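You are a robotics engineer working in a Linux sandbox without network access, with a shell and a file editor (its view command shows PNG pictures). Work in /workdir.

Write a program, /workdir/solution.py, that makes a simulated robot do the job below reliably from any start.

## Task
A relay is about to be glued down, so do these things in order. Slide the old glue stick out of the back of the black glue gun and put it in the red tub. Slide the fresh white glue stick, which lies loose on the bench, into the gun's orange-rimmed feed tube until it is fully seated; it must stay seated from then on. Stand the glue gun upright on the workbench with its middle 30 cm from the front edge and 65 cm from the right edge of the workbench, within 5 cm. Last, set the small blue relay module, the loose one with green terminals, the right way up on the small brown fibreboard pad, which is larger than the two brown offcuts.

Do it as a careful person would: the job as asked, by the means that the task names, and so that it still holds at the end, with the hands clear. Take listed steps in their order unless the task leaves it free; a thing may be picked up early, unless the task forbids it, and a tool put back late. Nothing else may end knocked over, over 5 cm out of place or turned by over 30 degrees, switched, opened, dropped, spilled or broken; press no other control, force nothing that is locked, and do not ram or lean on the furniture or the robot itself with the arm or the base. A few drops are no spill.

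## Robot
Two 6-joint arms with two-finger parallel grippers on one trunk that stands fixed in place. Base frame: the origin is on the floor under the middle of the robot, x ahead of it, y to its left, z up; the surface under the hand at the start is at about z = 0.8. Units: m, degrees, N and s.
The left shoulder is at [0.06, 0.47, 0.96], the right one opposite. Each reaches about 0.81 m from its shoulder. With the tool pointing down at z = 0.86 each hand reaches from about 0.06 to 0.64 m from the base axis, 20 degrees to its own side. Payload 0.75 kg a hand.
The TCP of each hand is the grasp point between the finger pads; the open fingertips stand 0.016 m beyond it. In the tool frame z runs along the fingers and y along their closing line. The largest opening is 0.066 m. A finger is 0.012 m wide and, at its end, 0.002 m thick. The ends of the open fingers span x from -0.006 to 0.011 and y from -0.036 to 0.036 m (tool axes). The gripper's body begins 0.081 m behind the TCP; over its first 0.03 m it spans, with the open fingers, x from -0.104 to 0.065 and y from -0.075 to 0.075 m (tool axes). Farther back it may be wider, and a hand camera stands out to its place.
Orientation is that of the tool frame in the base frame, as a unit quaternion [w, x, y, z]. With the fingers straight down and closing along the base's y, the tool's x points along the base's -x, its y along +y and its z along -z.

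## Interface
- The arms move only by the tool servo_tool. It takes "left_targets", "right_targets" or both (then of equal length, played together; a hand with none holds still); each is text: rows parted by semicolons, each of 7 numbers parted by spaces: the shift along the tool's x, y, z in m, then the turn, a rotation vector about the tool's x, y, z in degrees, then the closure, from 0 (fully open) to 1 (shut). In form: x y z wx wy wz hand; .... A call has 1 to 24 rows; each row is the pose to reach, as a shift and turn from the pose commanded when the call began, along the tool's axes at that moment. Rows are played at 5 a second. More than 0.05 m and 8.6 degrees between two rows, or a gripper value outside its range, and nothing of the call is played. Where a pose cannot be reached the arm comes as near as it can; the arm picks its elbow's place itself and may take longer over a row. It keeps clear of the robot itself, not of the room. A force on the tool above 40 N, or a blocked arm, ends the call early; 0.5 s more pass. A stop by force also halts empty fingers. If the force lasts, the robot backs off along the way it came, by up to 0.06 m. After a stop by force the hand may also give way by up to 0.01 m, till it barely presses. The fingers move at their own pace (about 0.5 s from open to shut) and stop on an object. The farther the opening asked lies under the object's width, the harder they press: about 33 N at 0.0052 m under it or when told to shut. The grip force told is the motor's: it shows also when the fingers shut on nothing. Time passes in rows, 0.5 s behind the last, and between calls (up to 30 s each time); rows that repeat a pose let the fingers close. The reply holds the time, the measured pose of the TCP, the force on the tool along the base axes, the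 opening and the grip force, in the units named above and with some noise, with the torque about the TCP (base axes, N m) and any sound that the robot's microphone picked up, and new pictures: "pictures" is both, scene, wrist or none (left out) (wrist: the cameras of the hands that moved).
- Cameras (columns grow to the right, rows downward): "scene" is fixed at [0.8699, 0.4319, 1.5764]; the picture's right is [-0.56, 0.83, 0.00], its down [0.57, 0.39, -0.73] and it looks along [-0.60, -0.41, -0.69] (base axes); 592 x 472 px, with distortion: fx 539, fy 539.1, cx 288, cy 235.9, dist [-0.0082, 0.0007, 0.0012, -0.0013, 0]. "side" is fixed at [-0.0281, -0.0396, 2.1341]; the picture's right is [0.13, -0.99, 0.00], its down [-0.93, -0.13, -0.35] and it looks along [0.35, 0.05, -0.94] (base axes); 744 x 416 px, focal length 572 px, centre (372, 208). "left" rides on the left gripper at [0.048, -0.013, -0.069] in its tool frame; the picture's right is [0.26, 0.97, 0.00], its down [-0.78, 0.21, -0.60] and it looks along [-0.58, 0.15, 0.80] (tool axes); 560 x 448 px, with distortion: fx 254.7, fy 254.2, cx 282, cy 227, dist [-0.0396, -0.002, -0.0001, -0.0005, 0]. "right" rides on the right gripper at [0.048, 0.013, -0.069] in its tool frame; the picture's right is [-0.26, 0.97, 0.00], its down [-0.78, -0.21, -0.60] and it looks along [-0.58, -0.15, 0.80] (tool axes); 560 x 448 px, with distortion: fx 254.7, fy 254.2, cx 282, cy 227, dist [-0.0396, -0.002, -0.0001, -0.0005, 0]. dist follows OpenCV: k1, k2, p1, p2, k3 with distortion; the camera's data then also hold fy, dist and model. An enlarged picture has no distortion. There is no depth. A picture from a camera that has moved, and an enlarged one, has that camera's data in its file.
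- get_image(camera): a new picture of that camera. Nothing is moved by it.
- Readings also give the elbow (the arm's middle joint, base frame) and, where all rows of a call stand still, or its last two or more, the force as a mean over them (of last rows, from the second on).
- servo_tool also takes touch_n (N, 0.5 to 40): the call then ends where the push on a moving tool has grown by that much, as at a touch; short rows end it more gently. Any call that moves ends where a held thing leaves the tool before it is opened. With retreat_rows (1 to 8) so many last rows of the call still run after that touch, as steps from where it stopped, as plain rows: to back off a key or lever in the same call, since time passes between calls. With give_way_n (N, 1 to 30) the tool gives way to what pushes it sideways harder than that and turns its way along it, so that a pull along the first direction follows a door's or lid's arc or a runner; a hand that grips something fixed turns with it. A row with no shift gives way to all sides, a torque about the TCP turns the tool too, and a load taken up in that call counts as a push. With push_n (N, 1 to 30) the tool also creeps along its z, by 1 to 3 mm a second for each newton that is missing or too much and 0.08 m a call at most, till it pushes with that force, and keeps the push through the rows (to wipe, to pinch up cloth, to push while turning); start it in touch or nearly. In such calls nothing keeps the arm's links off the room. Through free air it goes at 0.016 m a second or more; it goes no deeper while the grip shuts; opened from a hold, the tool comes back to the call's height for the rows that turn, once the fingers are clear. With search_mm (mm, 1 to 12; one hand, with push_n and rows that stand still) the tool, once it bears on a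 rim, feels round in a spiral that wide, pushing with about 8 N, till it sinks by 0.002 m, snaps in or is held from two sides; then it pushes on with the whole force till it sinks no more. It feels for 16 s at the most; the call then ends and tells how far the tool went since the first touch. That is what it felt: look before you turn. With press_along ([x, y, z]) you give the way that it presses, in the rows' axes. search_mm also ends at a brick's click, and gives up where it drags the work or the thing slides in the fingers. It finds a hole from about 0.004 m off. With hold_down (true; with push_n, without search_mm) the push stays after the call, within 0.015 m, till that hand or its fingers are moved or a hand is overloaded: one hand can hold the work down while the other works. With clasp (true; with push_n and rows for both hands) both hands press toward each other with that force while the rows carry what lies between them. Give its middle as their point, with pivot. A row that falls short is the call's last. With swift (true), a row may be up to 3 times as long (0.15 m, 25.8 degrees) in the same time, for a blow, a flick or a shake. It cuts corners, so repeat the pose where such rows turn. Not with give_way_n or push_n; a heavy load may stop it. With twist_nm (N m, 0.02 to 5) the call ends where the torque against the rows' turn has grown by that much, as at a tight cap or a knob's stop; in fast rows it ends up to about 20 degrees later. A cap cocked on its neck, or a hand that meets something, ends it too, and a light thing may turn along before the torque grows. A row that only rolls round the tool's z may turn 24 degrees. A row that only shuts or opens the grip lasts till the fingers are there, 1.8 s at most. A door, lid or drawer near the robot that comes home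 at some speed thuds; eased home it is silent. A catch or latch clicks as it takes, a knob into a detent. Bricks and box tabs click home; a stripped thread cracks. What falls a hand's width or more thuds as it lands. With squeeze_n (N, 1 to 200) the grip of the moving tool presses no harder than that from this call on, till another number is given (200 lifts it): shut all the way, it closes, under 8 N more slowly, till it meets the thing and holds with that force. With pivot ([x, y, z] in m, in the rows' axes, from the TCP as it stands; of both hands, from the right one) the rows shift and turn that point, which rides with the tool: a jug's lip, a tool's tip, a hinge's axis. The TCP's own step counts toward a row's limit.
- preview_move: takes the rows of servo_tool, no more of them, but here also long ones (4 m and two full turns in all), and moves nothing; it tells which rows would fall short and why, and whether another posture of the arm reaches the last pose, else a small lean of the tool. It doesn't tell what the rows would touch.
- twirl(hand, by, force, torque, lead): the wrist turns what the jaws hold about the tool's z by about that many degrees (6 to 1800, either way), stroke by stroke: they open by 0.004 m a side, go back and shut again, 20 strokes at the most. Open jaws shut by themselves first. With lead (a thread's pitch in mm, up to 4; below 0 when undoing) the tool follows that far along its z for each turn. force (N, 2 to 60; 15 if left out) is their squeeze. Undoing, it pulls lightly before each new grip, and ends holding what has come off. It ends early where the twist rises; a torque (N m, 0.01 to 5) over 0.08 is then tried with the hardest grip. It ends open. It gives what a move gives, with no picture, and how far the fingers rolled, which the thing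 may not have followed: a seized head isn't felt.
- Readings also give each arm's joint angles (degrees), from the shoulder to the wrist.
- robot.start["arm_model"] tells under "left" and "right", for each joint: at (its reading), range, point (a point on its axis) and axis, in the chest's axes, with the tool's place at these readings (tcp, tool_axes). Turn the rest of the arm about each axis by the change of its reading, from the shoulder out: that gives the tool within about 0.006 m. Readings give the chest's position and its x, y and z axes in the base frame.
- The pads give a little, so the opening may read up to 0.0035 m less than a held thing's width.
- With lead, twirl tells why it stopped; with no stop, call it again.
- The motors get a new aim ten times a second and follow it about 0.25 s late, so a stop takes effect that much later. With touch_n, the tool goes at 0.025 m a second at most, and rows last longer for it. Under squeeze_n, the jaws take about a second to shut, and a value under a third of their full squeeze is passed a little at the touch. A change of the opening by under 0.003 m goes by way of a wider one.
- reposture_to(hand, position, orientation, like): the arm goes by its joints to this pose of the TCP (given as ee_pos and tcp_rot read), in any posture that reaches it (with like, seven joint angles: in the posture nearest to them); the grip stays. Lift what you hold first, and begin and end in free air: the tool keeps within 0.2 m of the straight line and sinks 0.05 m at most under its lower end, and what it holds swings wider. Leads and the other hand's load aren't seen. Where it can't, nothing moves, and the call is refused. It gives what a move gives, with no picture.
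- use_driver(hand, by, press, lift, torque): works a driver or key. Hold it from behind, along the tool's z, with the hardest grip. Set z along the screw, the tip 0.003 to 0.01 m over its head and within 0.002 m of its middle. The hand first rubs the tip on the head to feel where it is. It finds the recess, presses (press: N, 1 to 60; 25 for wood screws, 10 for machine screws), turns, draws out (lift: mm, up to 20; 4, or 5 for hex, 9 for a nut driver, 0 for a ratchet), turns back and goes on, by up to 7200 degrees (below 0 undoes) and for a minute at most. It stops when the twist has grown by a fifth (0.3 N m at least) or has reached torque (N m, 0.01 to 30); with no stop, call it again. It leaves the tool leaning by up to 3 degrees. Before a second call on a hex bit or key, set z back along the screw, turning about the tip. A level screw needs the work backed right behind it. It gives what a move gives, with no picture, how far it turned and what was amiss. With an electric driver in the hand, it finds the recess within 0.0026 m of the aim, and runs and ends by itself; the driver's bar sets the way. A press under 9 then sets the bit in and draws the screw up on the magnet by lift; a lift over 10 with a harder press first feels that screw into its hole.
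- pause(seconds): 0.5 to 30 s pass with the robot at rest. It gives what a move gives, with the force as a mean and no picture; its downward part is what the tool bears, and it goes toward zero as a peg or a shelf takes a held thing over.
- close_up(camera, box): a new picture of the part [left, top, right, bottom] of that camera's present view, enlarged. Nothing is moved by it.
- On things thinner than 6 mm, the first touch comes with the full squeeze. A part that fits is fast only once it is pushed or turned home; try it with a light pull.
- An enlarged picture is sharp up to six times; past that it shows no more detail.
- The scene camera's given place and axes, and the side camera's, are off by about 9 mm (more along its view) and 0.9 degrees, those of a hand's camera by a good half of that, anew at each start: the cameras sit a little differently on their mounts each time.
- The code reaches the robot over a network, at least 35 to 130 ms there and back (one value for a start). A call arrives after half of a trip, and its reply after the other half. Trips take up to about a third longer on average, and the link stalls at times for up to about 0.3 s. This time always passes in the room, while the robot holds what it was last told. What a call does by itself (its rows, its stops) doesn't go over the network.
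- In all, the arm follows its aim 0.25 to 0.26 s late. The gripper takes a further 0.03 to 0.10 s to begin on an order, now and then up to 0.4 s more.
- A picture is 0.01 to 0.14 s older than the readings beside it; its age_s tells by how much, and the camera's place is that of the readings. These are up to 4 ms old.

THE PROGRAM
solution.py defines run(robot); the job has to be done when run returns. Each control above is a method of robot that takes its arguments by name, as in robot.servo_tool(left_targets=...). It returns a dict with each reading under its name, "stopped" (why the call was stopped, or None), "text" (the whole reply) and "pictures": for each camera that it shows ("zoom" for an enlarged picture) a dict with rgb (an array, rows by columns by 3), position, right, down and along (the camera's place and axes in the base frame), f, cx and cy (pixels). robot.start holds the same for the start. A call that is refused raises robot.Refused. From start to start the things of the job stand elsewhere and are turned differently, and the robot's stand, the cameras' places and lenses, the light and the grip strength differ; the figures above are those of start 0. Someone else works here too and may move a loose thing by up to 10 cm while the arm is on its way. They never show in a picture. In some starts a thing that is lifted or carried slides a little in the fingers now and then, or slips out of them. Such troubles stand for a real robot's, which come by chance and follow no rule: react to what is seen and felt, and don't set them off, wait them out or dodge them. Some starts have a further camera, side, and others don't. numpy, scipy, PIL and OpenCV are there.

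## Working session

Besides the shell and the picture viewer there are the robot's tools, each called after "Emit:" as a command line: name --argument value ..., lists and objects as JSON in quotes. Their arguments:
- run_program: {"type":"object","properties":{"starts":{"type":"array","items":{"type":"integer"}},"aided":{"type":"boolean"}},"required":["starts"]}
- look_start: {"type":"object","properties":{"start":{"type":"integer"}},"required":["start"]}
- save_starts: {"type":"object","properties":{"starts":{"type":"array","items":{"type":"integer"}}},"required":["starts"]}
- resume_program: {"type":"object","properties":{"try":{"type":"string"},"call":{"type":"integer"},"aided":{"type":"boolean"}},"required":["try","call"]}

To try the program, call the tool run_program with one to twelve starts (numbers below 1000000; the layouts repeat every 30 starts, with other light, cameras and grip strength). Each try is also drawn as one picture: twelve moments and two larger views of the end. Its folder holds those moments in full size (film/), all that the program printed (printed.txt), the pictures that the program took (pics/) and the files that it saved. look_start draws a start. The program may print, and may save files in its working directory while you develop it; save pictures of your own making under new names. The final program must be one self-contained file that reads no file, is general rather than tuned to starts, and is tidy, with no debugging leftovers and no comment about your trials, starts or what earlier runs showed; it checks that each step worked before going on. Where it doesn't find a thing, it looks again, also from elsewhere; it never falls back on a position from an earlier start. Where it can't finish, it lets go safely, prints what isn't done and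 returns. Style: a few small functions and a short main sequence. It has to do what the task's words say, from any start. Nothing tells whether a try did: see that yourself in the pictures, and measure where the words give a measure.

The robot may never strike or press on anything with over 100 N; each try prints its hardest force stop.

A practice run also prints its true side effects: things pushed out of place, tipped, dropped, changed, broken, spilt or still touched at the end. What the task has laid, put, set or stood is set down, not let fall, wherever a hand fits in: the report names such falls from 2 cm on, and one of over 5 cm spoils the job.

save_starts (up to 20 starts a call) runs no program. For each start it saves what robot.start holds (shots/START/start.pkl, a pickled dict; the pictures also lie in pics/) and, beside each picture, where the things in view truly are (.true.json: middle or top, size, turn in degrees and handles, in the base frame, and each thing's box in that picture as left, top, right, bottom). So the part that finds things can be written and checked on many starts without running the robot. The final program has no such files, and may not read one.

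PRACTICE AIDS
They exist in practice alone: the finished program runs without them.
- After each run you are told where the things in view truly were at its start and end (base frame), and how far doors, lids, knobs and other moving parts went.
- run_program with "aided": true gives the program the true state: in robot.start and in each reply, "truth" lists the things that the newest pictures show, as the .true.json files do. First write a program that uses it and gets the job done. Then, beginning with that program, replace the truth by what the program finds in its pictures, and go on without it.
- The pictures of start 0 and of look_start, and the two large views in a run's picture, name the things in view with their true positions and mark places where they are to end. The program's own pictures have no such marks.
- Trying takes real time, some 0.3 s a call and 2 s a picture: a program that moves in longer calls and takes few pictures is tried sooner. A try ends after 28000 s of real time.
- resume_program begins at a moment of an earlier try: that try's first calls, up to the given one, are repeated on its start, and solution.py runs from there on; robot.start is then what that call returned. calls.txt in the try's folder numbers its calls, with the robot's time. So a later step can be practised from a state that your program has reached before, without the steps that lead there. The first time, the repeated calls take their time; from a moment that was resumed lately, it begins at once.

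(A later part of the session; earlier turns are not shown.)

```bash
cd /workdir && cat src/a_head.py src/b_arm.py
```

```text
"""Swap the glue gun's stick, stand the gun at its place and set the relay on the pad.

Poses are 4x4 matrices in the base frame; lengths are metres and angles degrees.
"""
import itertools
from collections import namedtuple

import cv2
import numpy as np
from numpy.linalg import inv, norm
from scipy import ndimage
from scipy.optimize import least_squares, minimize
from scipy.spatial import cKDTree
from scipy.spatial.transform import Rotation

BENCH = 0.8
OVERHEAD = 0.97


class Trouble(Exception):
    """A step did not work."""


# ---------------------------------------------------------------- geometry

def unit(v):
    return v / norm(v, axis=-1, keepdims=True)


def xyz(x, y, z):
    return np.stack(np.broadcast_arrays(x, y, z), -1).astype(float)


def shift(x=0, y=0, z=0):
    step = xyz(x, y, z)
    poses = np.zeros(step.shape[:-1] + (4, 4)) + np.eye(4)
    poses[..., :3, 3] = step
    return poses


def spin(x=0, y=0, z=0):
    turn = xyz(x, y, z)
    poses = shift(0 * turn[..., 0])
    poses[..., :3, :3] = Rotation.from_rotvec(turn.reshape(-1, 3), degrees=True).as_matrix().reshape(*turn.shape, 3)
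    return poses


def every(*choices):
    """All the products of one pose from each choice."""
    poses = np.eye(4)
    for choice in choices:
        poses = poses.reshape(-1, 1, 4, 4) @ choice
    return poses.reshape(-1, 4, 4)


def place(pose):
    return pose[..., :3, 3]


def angles(pose):
    return Rotation.from_matrix(pose[..., :3, :3]).as_rotvec(degrees=True)


def posed(pose, points):
    return points @ pose[..., :3, :3].swapaxes(-1, -2) + (place(pose) if pose.ndim == 2 else place(pose)[..., None, :])


def bearing(v):
    return np.degrees(np.arctan2(v[..., 1], v[..., 0]))


def between(start, end, share):
    """The pose at that share of the straight way from start to end."""
    return shift(*(share * place(end - start)).T) @ start @ spin(*(share * angles(inv(start) @ end)).T)


def ramp(value, low, high):
    return np.clip((value - low) / (high - low), 0, 1)


class View:
    """A white-balanced picture, with the poses of its camera and of the fingers before it."""

    def __init__(self, picture, hand, mount, white, opening):
        self.hand, self.camera, self.opening = hand, hand @ mount, opening
        self.rgb = np.float32(np.minimum(picture["rgb"] / white, 255 / np.max(white)))
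        self.focal = np.array([picture["f"], picture.get("fy", picture["f"])])
        self.centre = np.array([picture["cx"], picture["cy"]])
        self.dist, self.layers = picture.get("dist", [0, 0]), {}

    def stretch(self, flat):
        square = np.sum(flat ** 2, -1, keepdims=True)
        return 1 + self.dist[0] * square + self.dist[1] * square ** 2

    def pixels(self, points):
        local = posed(inv(self.camera), points)
        flat = np.clip(local[..., :2] / np.maximum(local[..., 2:], 1e-3), -1.5, 1.5)
        return flat * self.stretch(flat) * self.focal + self.centre

    def rays(self, pixels):
        flat = bent = (pixels - self.centre) / self.focal
        for _ in range(6):
            flat = bent / self.stretch(flat)
        return unit(xyz(*flat.T, 1))

    def sees(self, points):
        """Which points are in the picture and not behind the fingers."""
        eye = posed(inv(self.hand), place(self.camera))
        ray = posed(inv(self.hand), points) - eye
        near, far = (eye + ray * (x - eye[0]) / np.minimum(ray[..., :1], -1e-6) for x in (0.014, -0.008))
        free = (near[..., 2] > 0.019) | (np.maximum(abs(near[..., 1]), abs(far[..., 1])) < self.opening / 2 - 0.003)
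        return free & np.all(abs(2 * self.pixels(points) / self.rgb.shape[1::-1] - 1) < 0.99, -1)

    def layer(self, tint):
        """The picture's colours, or how well they match a tint."""
        if tint not in self.layers:
            smooth = cv2.GaussianBlur(self.rgb, None, 0.7)
            self.layers[tint] = np.float32(tint(*cv2.split(cv2.cvtColor(smooth, cv2.COLOR_RGB2HSV)))) if tint else smooth
        return self.layers[tint]

    def sample(self, points, tint=None):
        return cv2.remap(self.layer(tint), np.float32(self.pixels(points)), None, cv2.INTER_LINEAR)


# ---------------------------------------------------------------- arms

UPPER_ARM, FOREARM, HAND, ELBOW_CRANK, FULL_OPENING = 0.30585, 0.3, 0.2, 11.23, 0.066
JOINTS = [0, 1, 3, 4, 5, 6]
FINGERTIPS = np.array([[0.008, -0.0338, 0.0158], [0.008, 0.0338, 0.0158]])
# How far each joint trails its order: degrees, and degrees per metre of the hand's leverage on it.
FRICTION, LEVER_FRICTION = np.array([0.13, 0.4, 0.42, 0.15, 0.15, 0.1]), np.array([0, 1.45, 0, 0, 0, 0])
SAG = np.array([0, 2.8, 1.0, 2.4, 1.0, 0])


def hand_points(opening):
    """Points on the fingers, the gripper's body and its camera housing, in the tool frame."""
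    fingers = [(x * (1 + 1.2 * back), side * (opening / 2 + 0.002 + 0.035 * back), 0.016 - 0.07 * back)
               for back in (0, 0.2, 0.45, 0.7, 1) for x in (-0.006, 0.011) for side in (-1, 1)]
    body = itertools.product((-0.03, 0.02, 0.065), np.linspace(-0.075, 0.075, 5), (-0.081, -0.115))
    housing = itertools.product((-0.104, -0.07), (-0.022, 0.022), (-0.081, -0.115))
    return np.array([*fingers, *body, *housing])


def camera_pose(picture):
    axes = np.column_stack([picture["right"], picture["down"], picture["along"]])
    return shift(*picture["position"]) @ spin(*angles(axes))


class Arm:
    """One arm with its hand camera, moved by way of its joint angles."""

    def __init__(self, robot, side):
        self.robot, self.side, self.sign = robot, side, 1 if side == "left" else -1
        model, self.picture = robot.start["arm_model"][side], robot.start["pictures"][side]
        self.shoulder = np.add(robot.start["chest position"], model["point"][1]).round(3)
        self.limits = np.array(model["range"])[JOINTS].T
        self.order = np.array(model["at"])[JOINTS]
        self.offsets, self.white, self.closure = np.zeros(6), 255.0, 0.0
        self.other = self.load = self.held = None
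        self.read(robot.start)
        self.told_mount = self.mount = inv(self.pose) @ camera_pose(self.picture)

    def links(self, q):
        """The frames behind the waist, shoulder, elbow, forearm twist, wrist bend and at the TCP."""
        waist, shoulder, elbow, twist, bend, roll = np.transpose(q)
        return list(itertools.accumulate([
            shift(*self.shoulder) @ spin(z=-self.sign * waist), spin(y=shoulder + ELBOW_CRANK),
            shift(z=UPPER_ARM) @ spin(y=elbow - ELBOW_CRANK), spin(z=-self.sign * twist),
            shift(z=FOREARM) @ spin(y=bend), shift(z=HAND) @ spin(z=-self.sign * roll)], np.matmul))

    def forward(self, q):
        return self.links(q)[-1]

    def inverse(self, pose):
        span = place(pose @ shift(z=-HAND)) - self.shoulder
        yaw, length = bearing(span), norm(span, axis=-1)
        rise = np.degrees(np.arcsin(span[..., 2] / length))
        lift, drop = (np.degrees(np.arccos(np.clip((a * a + length ** 2 - b * b) / (2 * a * length), -1, 1)))
                      for a, b in [(UPPER_ARM, FOREARM), (FOREARM, UPPER_ARM)])
        wrist = spin(y=rise - drop - 90) @ spin(z=-yaw) @ pose
        twist, roll = bearing(wrist[..., 2]), bearing(wrist[..., 2, :2] * [-1, 1])
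        bend = np.degrees(np.arccos(np.clip(wrist[..., 2, 2], -1, 1)))
        return np.stack([-self.sign * yaw, 90 - rise - lift - ELBOW_CRANK, lift + drop + ELBOW_CRANK,
                         -self.sign * twist, bend, -self.sign * roll], -1)

    def strain(self, poses):
        """Zero in an easy posture; it grows toward a joint limit, a straight elbow or a straight wrist."""
        q = self.inverse(poses)
        room = np.minimum(q - np.maximum(self.limits[0] + 10, [-90, -90, 40, -110, 15, -180]), self.limits[1] - 10 - q)
        return np.where(room.min(-1) > 0, np.sum(2 * ramp(room, 30, 0) ** 2, -1), np.inf)

    def hull(self):
        """Points on the hand and on its load, in the tool frame."""
        return np.vstack([hand_points(self.width), *(posed(self.held, self.load.points[::5]) if self.load else [])])

    def body(self, q):
        """Points on the forearm, the hand and its load at these joint angles."""
        _, _, elbow, _, wrist, hand = self.links(q)
        line = xyz(0, 0, np.linspace(0, FOREARM, 9))
        return np.concatenate([posed(elbow, line), posed(wrist, line[:3]), posed(hand, self.hull())], -2)

    def levers(self, q):
        links = self.links(q)
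        return np.stack([np.cross(link[..., :3, axis], place(links[-1] - link))[..., 2]
                         for link, axis in zip(links, (2, 1, 1, 2, 1, 2))], -1) * [1, 1, 1, -self.sign, 1, 1]

    def resting(self, q):
        """The order that holds the arm at these joint angles."""
        return q - self.offsets + SAG * self.levers(q)

    def friction(self, q):
        return FRICTION + LEVER_FRICTION * abs(self.levers(q))

    def read(self, reply):
        self.width = reply[self.side + "_width"]
        self.force = reply[self.side + "_wrist_force"]  # DEV
        told = self.forward(np.array(reply[self.side + "_joint angles"])[JOINTS])
        told[:3, 3] = reply[self.side + "_ee_pos"]
        self.q = self.inverse(told) + self.offsets
        self.pose = self.forward(self.q)

    def joints_of(self, picture):
        return self.inverse(camera_pose(picture) @ inv(self.told_mount))

    def view(self, picture):
        return View(picture, self.forward(self.joints_of(picture) + self.offsets), self.mount, self.white, self.width)

    def sight(self, distance):
        """The pose, in the tool frame, so far along the camera's clear line of sight past the fingers."""
        return shift(*place(self.mount)) @ spin(y=-14) @ shift(z=distance)

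    def shoot(self):
        return self.robot.get_image(camera=self.side)["pictures"][self.side]

    def zoom(self, point, span):
        """An enlarged view of so many metres round a point."""
        whole = View(self.picture, self.pose, self.mount, self.white, self.width)
        size = np.array(whole.rgb.shape[1::-1])
        half = size / 2 * np.clip(span / norm(point - place(whole.camera)) * whole.focal[1] / size[1], 0.17, 0.95)
        middle = np.clip(whole.pixels(point), half, size - half)
        box = [int(v) for v in np.r_[middle - half, middle + half]]
        return self.view(self.robot.close_up(camera=self.side, box=box)["pictures"]["zoom"])

    def play(self, orders):
        for first in range(0, len(orders), 24):
            part = np.array(orders[first:first + 24])
            steps = inv(self.forward(self.order)) @ self.forward(part)
            rows = np.c_[place(steps), angles(steps), np.full(len(part), self.closure)]
            text = ";".join(" ".join(f"{v:.6f}" for v in row) for row in rows)
            reply = self.robot.servo_tool(**{self.side + "_targets": text})
            self.read(reply)
            self.order = self.resting(self.q) if reply["stopped"] else part[-1]
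            if reply["stopped"]:
                raise Trouble(f"the {self.side} arm was stopped: {reply['stopped']}")
            if self.load and not self.holding():
                raise Trouble(f"the {self.load.name} is not in the fingers")

    def ease(self, order):
        self.play(np.linspace(self.order, order, 5)[1:])

    def holding(self):
        return bool(self.load) and abs(self.width / self.load.grip.width - 1) < 0.6

    def anchor(self):
        """Order the present pose outright, so that the pose from which rows count is known exactly."""
        order = self.resting(self.q)
        pose = self.forward(order)
        self.read(self.robot.reposture_to(
            hand=self.side, position=place(pose).tolist(), like=np.insert(order, 2, 0).tolist(),
            orientation=Rotation.from_matrix(pose[:3, :3]).as_quat(scalar_first=True).tolist()))
        self.order = order

    def fingers(self, opening):
        self.closure = max(1 - opening / FULL_OPENING, 0)
        self.ease(self.order)

    def travel(self, pose):
        """Swing to a pose, with the hand and its load raised over everything on the way."""
        way = np.linspace(self.q, self.inverse(pose), 20)
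        way = np.vstack([way[0], way, way[-1]])
        points = self.hull()
        for _ in range(4):
            way[1:-1, 1] -= 100 * np.maximum(OVERHEAD - posed(self.forward(way[1:-1]), points)[..., 2].min(1), 0)
        way = np.vstack([self.order, self.resting(way)])
        poses = self.forward(way)
        steps = inv(poses[:-1]) @ poses[1:]
        rows = np.r_[0, np.cumsum(np.maximum(norm(place(steps), axis=1) / 0.04, norm(angles(steps), axis=1) / 7.5))]
        times = np.r_[np.arange(0.5, rows[-1] - 0.3), rows[-1] + np.array([-0.3, 0, 0])]
        self.play(np.transpose([np.interp(times, rows, joint) for joint in way.T]))

    def leads(self, way):
        """How far each joint's order must run ahead along a way to overcome its friction."""
        return self.friction(way) * np.clip(np.gradient(way, axis=0) * min(len(way), 4) / 0.1, -1, 1)

    def line(self, pose, step=0.004):
        length = max(norm(place(pose - self.pose)), 0.004 * norm(angles(inv(self.pose) @ pose)))
        return between(self.pose, pose, np.linspace(0, 1, int(length / step) + 2)[:, None])

    def glide(self, pose, speed=0.05):
        """Go straight to a pose."""
        way = self.inverse(self.line(pose, speed / 5))
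        rest, leads = self.resting(way), self.leads(way)
        self.play([*(rest + leads), *[rest[-1] + leads[-1]] * 2, rest[-1]])

    def creep(self, poses, point=np.zeros(3)):
        """Edge along a line of poses, steering a point of the tool frame, unless something holds it back."""
        bias, ahead = np.zeros(3), unit(posed(poses[-1], point) - posed(poses[0], point))
        for aim, lead in zip(poses[1:], self.leads(self.inverse(poses))):
            self.ease(self.resting(self.inverse(shift(*bias) @ aim)) + lead)
            miss = posed(aim, point) - posed(self.pose, point)
            bias += 0.4 * miss
            if miss @ ahead > 0.008:
                break
        say("   creep", "miss", miss * 1000, "bias", bias * 1000, "left", place(poses[-1] - self.pose) * 1000, self.force)
        self.ease(self.resting(self.q))


def matches(views):
    """Features that two pictures share: both pictures' numbers and both rays in camera axes."""
    sift, found = cv2.SIFT_create(contrastThreshold=0.02, enable_precise_upscale=True), []
    features = [sift.detectAndCompute(np.uint8(255 * view.rgb.mean(2) / view.rgb.max()), None) for view in views]
    rays = [view.rays(np.array([key.pt for key in keys])) for view, (keys, _) in zip(views, features)]
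    for i, j in itertools.combinations(range(len(views)), 2):
        pairs = cv2.BFMatcher().knnMatch(features[i][1], features[j][1], 2)
        found += [(i, j, rays[i][a.queryIdx], rays[j][a.trainIdx]) for a, b in pairs if a.distance < 0.7 * b.distance]
    return map(np.array, zip(*[f for f in found if norm(f[2] - f[3]) > 0.02]))


def fingertips(arm, pictures):
    """Rays, in camera axes, to the near corners of the open fingertips, which are dark in every picture."""
    brightest = np.max([picture["rgb"] for picture in pictures], 0).mean(2) / arm.white.mean()
    pixels = np.argwhere(ndimage.median_filter(brightest, 3) < 0.55)[:, ::-1]
    view = arm.view(pictures[0])
    sides = np.sign(pixels[:, 0] - view.pixels(place(view.hand))[0])
    return view.rays(np.array([min(pixels[sides == side], key=lambda p: 0.7 * side * p[0] + p[1]) for side in (-1, 1)]))


def white_point(pictures):
    """The colour of the bench, which is the brightest surface; its cast is taken where it is not overexposed."""
    def brightest(colours):
        return np.median(colours[colours.mean(1) >= np.percentile(colours.mean(1), 70)], axis=0)

    colours = np.concatenate([picture["rgb"][::4, ::4].reshape(-1, 3) for picture in pictures])
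    cast = brightest(colours[colours.max(1) < 248])
    return cast * np.max(brightest(colours) / cast)


def calibrate(arms, shots):
    """Fit each arm's white point, joint offsets and camera mount so that all the pictures agree."""
    for arm in arms:
        arm.white = white_point(shots[arm])
    first, second, ray1, ray2 = matches([arm.view(picture) for arm in arms for picture in shots[arm]])
    joints = {arm: np.array([arm.joints_of(picture) for picture in shots[arm]]) for arm in arms}
    tips = np.array([fingertips(arm, shots[arm]) for arm in arms])
    spread = np.array([1.2, 0.3, 0.4, 3, 2, 3, 0.003, 0.003, 0.006, 0.4, 0.4, 0.2])

    def misses(x, tolerance):
        for arm, error in zip(arms, x.reshape(2, 12) * spread):
            arm.offsets, arm.mount = error[:6], arm.told_mount @ shift(*error[6:9]) @ spin(*error[9:])
        cameras = np.concatenate([arm.forward(joints[arm] + arm.offsets) @ arm.mount for arm in arms])
        base = unit(place(cameras[second] - cameras[first]))
        u, v = (np.einsum("nij,nj->ni", cameras[k, :3, :3], ray) for k, ray in [(first, ray1), (second, ray2)])
        miss = np.sum(base * np.cross(u, v), 1) / norm(np.c_[np.cross(base, u), np.cross(base, v)], axis=1)
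        tips_miss = [unit(posed(inv(arm.mount), FINGERTIPS)) for arm in arms] - tips
        return np.r_[miss / np.hypot(miss, tolerance), tips_miss.ravel() / 0.004, x]

    x = np.zeros(24)
    for tolerance in (0.05, 0.015, 0.005, 0.002):
        x = least_squares(misses, x, args=(tolerance,), max_nfev=20).x
    if np.sum(abs(misses(x, 0.002)[:len(first)]) < 0.7) < 60:
        raise Trouble("the hand cameras' pictures do not agree")
```

```bash
cd /workdir && cat src/c_things.py src/d_sight.py
```

```text
# ---------------------------------------------------------------- things

def near_hue(hue, middle, width):
    return ramp(abs((hue - middle + 180) % 360 - 180), width, 0.6 * width)


def red(hue, saturation, value):
    return near_hue(hue, 2, 16) * ramp(saturation, 0.15, 0.3) * ramp(value, 0.12, 0.2)


def orange(hue, saturation, value):
    return near_hue(hue, 17, 8) * ramp(saturation * value, 0.12, 0.3) * ramp(saturation, 0.35, 0.5)


def brown(hue, saturation, value):
    return near_hue(hue, 32, 17) * ramp(saturation, 0.2, 0.3) * ramp(saturation, 0.75, 0.65) * ramp(value, 0.2, 0.3)


def green(hue, saturation, value):
    return near_hue(hue, 135, 55) * ramp(saturation, 0.12, 0.25) * ramp(value, 0.1, 0.2)


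def blue(hue, saturation, value):
    return near_hue(hue, 180, 100) * ramp(saturation, 0.15, 0.35) * ramp(saturation * value, 0.06, 0.12)


def ivory(hue, saturation, value):
    """Pale, and yellower or darker than what lies around."""
    plain, yellow = ndimage.minimum_filter((saturation < 0.3) & (value > 0.35), 5), near_hue(hue, 45, 60) * saturation
    shade = value * (1 - yellow) ** 3 + 0.01
    return plain * ramp(yellow, 0.01, 0.06) * ramp(ndimage.grey_closing(shade, 41) / shade, 1.12, 1.32)


def black(hue, saturation, value):
    return ramp(value, 0.55, 0.25) * ramp(saturation * value, 0.14, 0.07)


def dark(hue, saturation, value):
    return ramp(value, 0.85, 0.4)


def white(hue, saturation, value):
    return ramp(value, 0.55, 0.95) * ramp(saturation, 0.2, 0.1)


def streak(hue, saturation, value):
    """Thin and pale amid strong colour."""
    return ramp(ndimage.grey_closing(saturation, 11) - saturation, 0.1, 0.2) * ramp(saturation, 0.45, 0.35)


def block(length, width, height):
    ticks = [np.linspace(-size / 2, size / 2, int(size / 0.01) + 2) for size in (length, width, height)]
    return xyz(*np.meshgrid(*ticks)).reshape(-1, 3) + [0, 0, height / 2]


def rod(pose, stations, radii):
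    """Points on a round body along the pose's x axis."""
    along = np.union1d(stations, np.arange(stations[0], stations[-1], 0.01))[:, None]
    radius, angle = np.interp(along, stations, radii), np.linspace(0, 2 * np.pi, 16, endpoint=False)
    return posed(pose, xyz(along, radius * np.cos(angle), radius * np.sin(angle)).reshape(-1, 3))


def grid(middle, cells, step):
    ticks = np.arange(-cells, cells + 1) * step
    return middle + xyz(*np.meshgrid(ticks, ticks), 0)


def silhouette(shape, parts):
    mask = np.zeros(shape, np.uint8)
    for corners in parts:
        cv2.fillConvexPoly(mask, cv2.convexHull(np.int32(16 * corners)), 1, shift=4)
    return mask


def mean_under(mask, layer):
    return cv2.matchTemplate(layer, mask / mask.sum(), cv2.TM_CCORR)


class Thing:
    """A thing made of convex parts of one tint. Its frame stands on the bench under its middle."""

    def __init__(self, name, tint, parts, grain, grip=None, symmetry=180):
        self.name, self.tint, self.parts, self.grain, self.grip = name, tint, parts, grain, grip
        self.points, self.symmetry, self.pose = np.vstack(parts), symmetry, None
        self.height = self.points[:, 2].max()
        self.radius = norm(self.points[:, :2], axis=1).max()
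        self.decoys, self.views = [], []

    def middle(self):
        return posed(self.pose, xyz(0, 0, self.height / 2))

    def distance(self, points):
        return cKDTree(posed(self.pose, self.points)).query(points, distance_upper_bound=0.1)[0]

    def within(self, reach, points):
        return self.distance(points).min(-1) < reach

    def turns(self):
        """The poses that cannot be told from the thing's own."""
        return every(self.pose, spin(z=np.arange(0, 360, self.symmetry)))

    def outline(self, eye, yaw, cells, step):
        """The cells round the thing's middle that it covers when seen from there."""
        bundles = [posed(shift(z=-self.height / 2) @ spin(z=yaw), part) - eye for part in self.parts]
        corners = [(eye[:2] - rays[:, :2] * eye[2] / np.minimum(rays[:, 2:], -0.01)) / step + cells for rays in bundles]
        return np.float32(silhouette((2 * cells + 1,) * 2, corners))

    def match(self, views, near, reach, step, yaws):
        """The score and pose of the best fit of the thing's outline to its tint in the views."""
        cells, slack = int((self.radius + 0.6 * self.height + 0.01) / step), int(reach / step) + 1
        middle = xyz(near[0], near[1], BENCH + self.height / 2)
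        floor, rim = grid(middle, cells + slack, step), np.ones((2 * round(1.5 * self.grain / step) + 1,) * 2)
        fit, shown = np.zeros((2, len(yaws), 2 * slack + 1, 2 * slack + 1))
        apart = np.all([decoy.distance(floor) > 0.012 for decoy in self.decoys], 0)
        for view in views:
            seen = np.float32(view.sees(floor))
            tinted = seen * view.sample(floor, self.tint)
            for k, yaw in enumerate(yaws if seen[cells:-cells, cells:-cells].any() else []):
                inside = self.outline(place(view.camera) - middle, yaw, cells, step)
                around = cv2.dilate(inside, rim) - inside
                fit[k] += mean_under(inside, tinted * apart) - mean_under(around, tinted)
                shown[k] += mean_under(inside, seen)
        scores = fit / (shown + 0.1 * len(views))
        k, row, column = np.unravel_index(scores.argmax(), scores.shape)
        return scores.max(), shift(*floor[cells + row, cells + column, :2], BENCH) @ spin(z=yaws[k])

    def spot(self, views, centres, reach, heading=None):
        """Look for the thing round these centres, coarsely and then finely, favouring its last place: score and pose."""
        def polished(pose):
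            for share in (0.5, 0.2):
                around = bearing(pose[:, 0]) + share * pitch * np.linspace(-2, 2, 9)
                score, pose = self.match(views, place(pose), 5 * share * self.grain, share * self.grain, around)
            return score, pose

        def merit(fit):
            return fit[0] - (0 if self.pose is None else min(norm(place(fit[1] - self.pose)), 0.15))

        pitch = 200 * self.grain / self.radius
        yaws = np.arange(0, self.symmetry, pitch) if heading is None else heading + np.arange(-90, 90, pitch)
        fits = sorted((self.match(views, near, reach, self.grain, yaws) for near in centres), key=merit)
        return max((polished(pose) for _, pose in fits[-3:]), key=merit)

    def refine(self, views):
        """Fit a tall, dark thing's place, turn and sideways lean to these views and the earlier ones."""
        def moved(x):
            return self.pose @ shift(*x[:2] / 1000, self.height / 2) @ spin(x[2], 0, x[3]) @ shift(z=-self.height / 2)

        def contrast(view, pose):
            layer, band = view.layer(dark), np.ones((7, 7))
            mask = silhouette(layer.shape, [view.pixels(posed(pose, part)) for part in self.parts])
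            return cv2.mean(layer, mask - cv2.erode(mask, band))[0] - cv2.mean(layer, cv2.dilate(mask, band) - mask)[0]

        self.views += views
        self.pose = moved(minimize(
            lambda x: (x[2] / 100) ** 2 - sum(contrast(view, moved(x)) for view in self.views), np.zeros(4),
            method="Nelder-Mead", options={"initial_simplex": 5 * np.eye(5, 4) - 1, "xatol": 0.1, "fatol": 1e-3}).x)


class Grip:
    """The ways to pinch a thing about a pose's x axis, each with a cost for how far it departs from square."""

    def __init__(self, axis, rolls, leans, depth, width, opening):
        self.width, self.opening = width, opening
        self.poses = every(axis, spin(x=rolls), spin(y=180 - np.array(leans)), spin(z=(0, 180)), shift(-0.0025, 0, -depth))
        self.costs = np.repeat([(roll / max(rolls)) ** 2 + (lean / 40) ** 2 for roll in rolls for lean in leans], 2)


STICK_LENGTH, STICK_RADIUS, SEAT_DEPTH = 0.1, 0.0035, 0.062
TIP = shift(STICK_LENGTH / 2, 0, STICK_RADIUS)  # a stick's leading end
MOUTH = shift(-0.0105, 0, 0.1135) @ spin(y=52)  # x runs into the gun's feed tube
ROUND = np.arange(-180, 180, 15)


def make_gun():
    barrel = rod(MOUTH, [0.002, 0.005, 0.01, 0.025, 0.062, 0.073, 0.092], [0.01, 0.014, 0.016, 0.0173, 0.022, 0.021, 0.013])
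    nose = rod(MOUTH, [0.092, 0.122], [0.013, 0.0055])
    handle = rod(MOUTH @ shift(0.043) @ spin(y=89), [0, 0.106], [0.014, 0.014])
    grip = Grip(MOUTH @ shift(0.05), range(-20, 21, 10), (-10, 0, 10, 20), -0.006, 0.039, FULL_OPENING)
    return Thing("glue gun", black, [barrel, nose, handle], 0.005, grip, symmetry=360)


def make_stick(name, depth):
    grip = Grip(TIP @ shift(-0.08), range(-10, 11, 5), range(-40, 51, 10), depth, 2 * STICK_RADIUS, 0.024)
    return Thing(name, ivory, [rod(TIP, [-STICK_LENGTH, 0], [STICK_RADIUS] * 2)], 0.002, grip)


def make_relay():
    grip = Grip(shift(z=0.011), range(-10, 11, 5), range(0, 41, 10), 0.011, 0.015, 0.042)
    return Thing("relay", blue, [block(0.042, 0.03, 0.002), block(0.019, 0.015, 0.017)], 0.0025, grip)


def make_tub():
    solid = block(0.11, 0.09, 0.04)
    return Thing("tub", red, [solid[np.any(abs(solid - (0, 0, 0.04)) > (0.054, 0.044, 0.039), 1)]], 0.005)


def make_pad():
    return Thing("pad", brown, [block(0.08, 0.06, 0.006)], 0.004)


def make_fixture(parts):
    fixture = Thing("fixture", None, parts, None)
    fixture.pose = np.eye(4)
    return fixture


# ---------------------------------------------------------------- sighting along the feed tube

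FINE, BLUR, RIM_RADIUS, RIM_DEPTH = 0.0002, 0.0015, 0.0097, 0.003


def sheet(frame, along, across, slope=0.0):
    """Points on the frame's x-y plane; the rows run along x, sheared by slope."""
    x, y = np.meshgrid(along, across)
    return posed(frame, xyz(x, y + slope * x, 0))


def ring_gauge(view, frame):
    """Where the orange rim's lip lies on the frame's x-y plane: x, y and no slope."""
    ticks = np.arange(-0.022, 0.022, FINE)
    rim = view.sample(sheet(frame, ticks, ticks), orange) > 0.5
    labels, count = ndimage.label(ndimage.binary_opening(rim, iterations=3))
    for label in sorted(range(1, count + 1), key=lambda label: -np.sum(labels == label)):
        y, x = ticks[np.argwhere(labels == label)].T
        if abs(np.ptp(y) - 2 * RIM_RADIUS) < 0.002:
            eye = posed(inv(frame), place(view.camera))
            return x.max() + RIM_RADIUS * (eye[0] - x.max()) / eye[2] - RIM_DEPTH, (y.min() + y.max()) / 2, 0
    raise Trouble("the feed tube's rim is not in sight")


def end_gauge(view, frame, behind, ahead):
    """Where a stick that runs along the frame's x axis ends on its x-y plane: x, y and slope."""
    across, radius = np.arange(-0.024, 0.024, FINE), round(STICK_RADIUS / FINE)

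    def edges(along, slope):
        change = ndimage.gaussian_filter(view.sample(sheet(frame, along, across, slope)), (1.5, 2, 0), order=(1, 0, 0))
        strength = ndimage.maximum_filter1d(np.tanh(norm(change, axis=2) / 0.04), 3, axis=0)
        return np.sqrt(strength[2 * radius:] * strength[:-2 * radius])

    slopes = np.arange(-0.3, 0.3, 0.006)
    scores = np.array([edges(np.arange(-behind, 0, 0.001), slope).mean(1) for slope in slopes])
    k, row = np.unravel_index(scores.argmax(), scores.shape)
    along = np.arange(-behind, ahead, 0.0005)
    end = along[np.cumsum(np.minimum(edges(along, slopes[k])[row] / scores.max(), 1) - 0.55).argmax()]
    say("      gauge", round(scores.max(), 2), np.array([end, across[row + radius], slopes[k] * 0.0573]) * 1000)
    return end - BLUR, across[row + radius], slopes[k]


def sighted(views, axis, gauge, *limits):
    """A pose corrected by what a gauge reads in views from different sides of its x axis."""
    for _ in range(2):
        turns = spin(x=[bearing(posed(inv(axis), place(view.camera))[1:]) - 90 for view in views])
        read = np.array([gauge(view, axis @ turn, *limits) for view, turn in zip(views, turns)])
        (y, y_slope), (z, z_slope) = np.linalg.lstsq(turns[:, 1:3, 1], read[:, 1:], rcond=None)[0]
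        axis = axis @ shift(read[:, 0].min(), y, z) @ spin(*np.degrees([0, -z_slope, y_slope]))
    return axis
```

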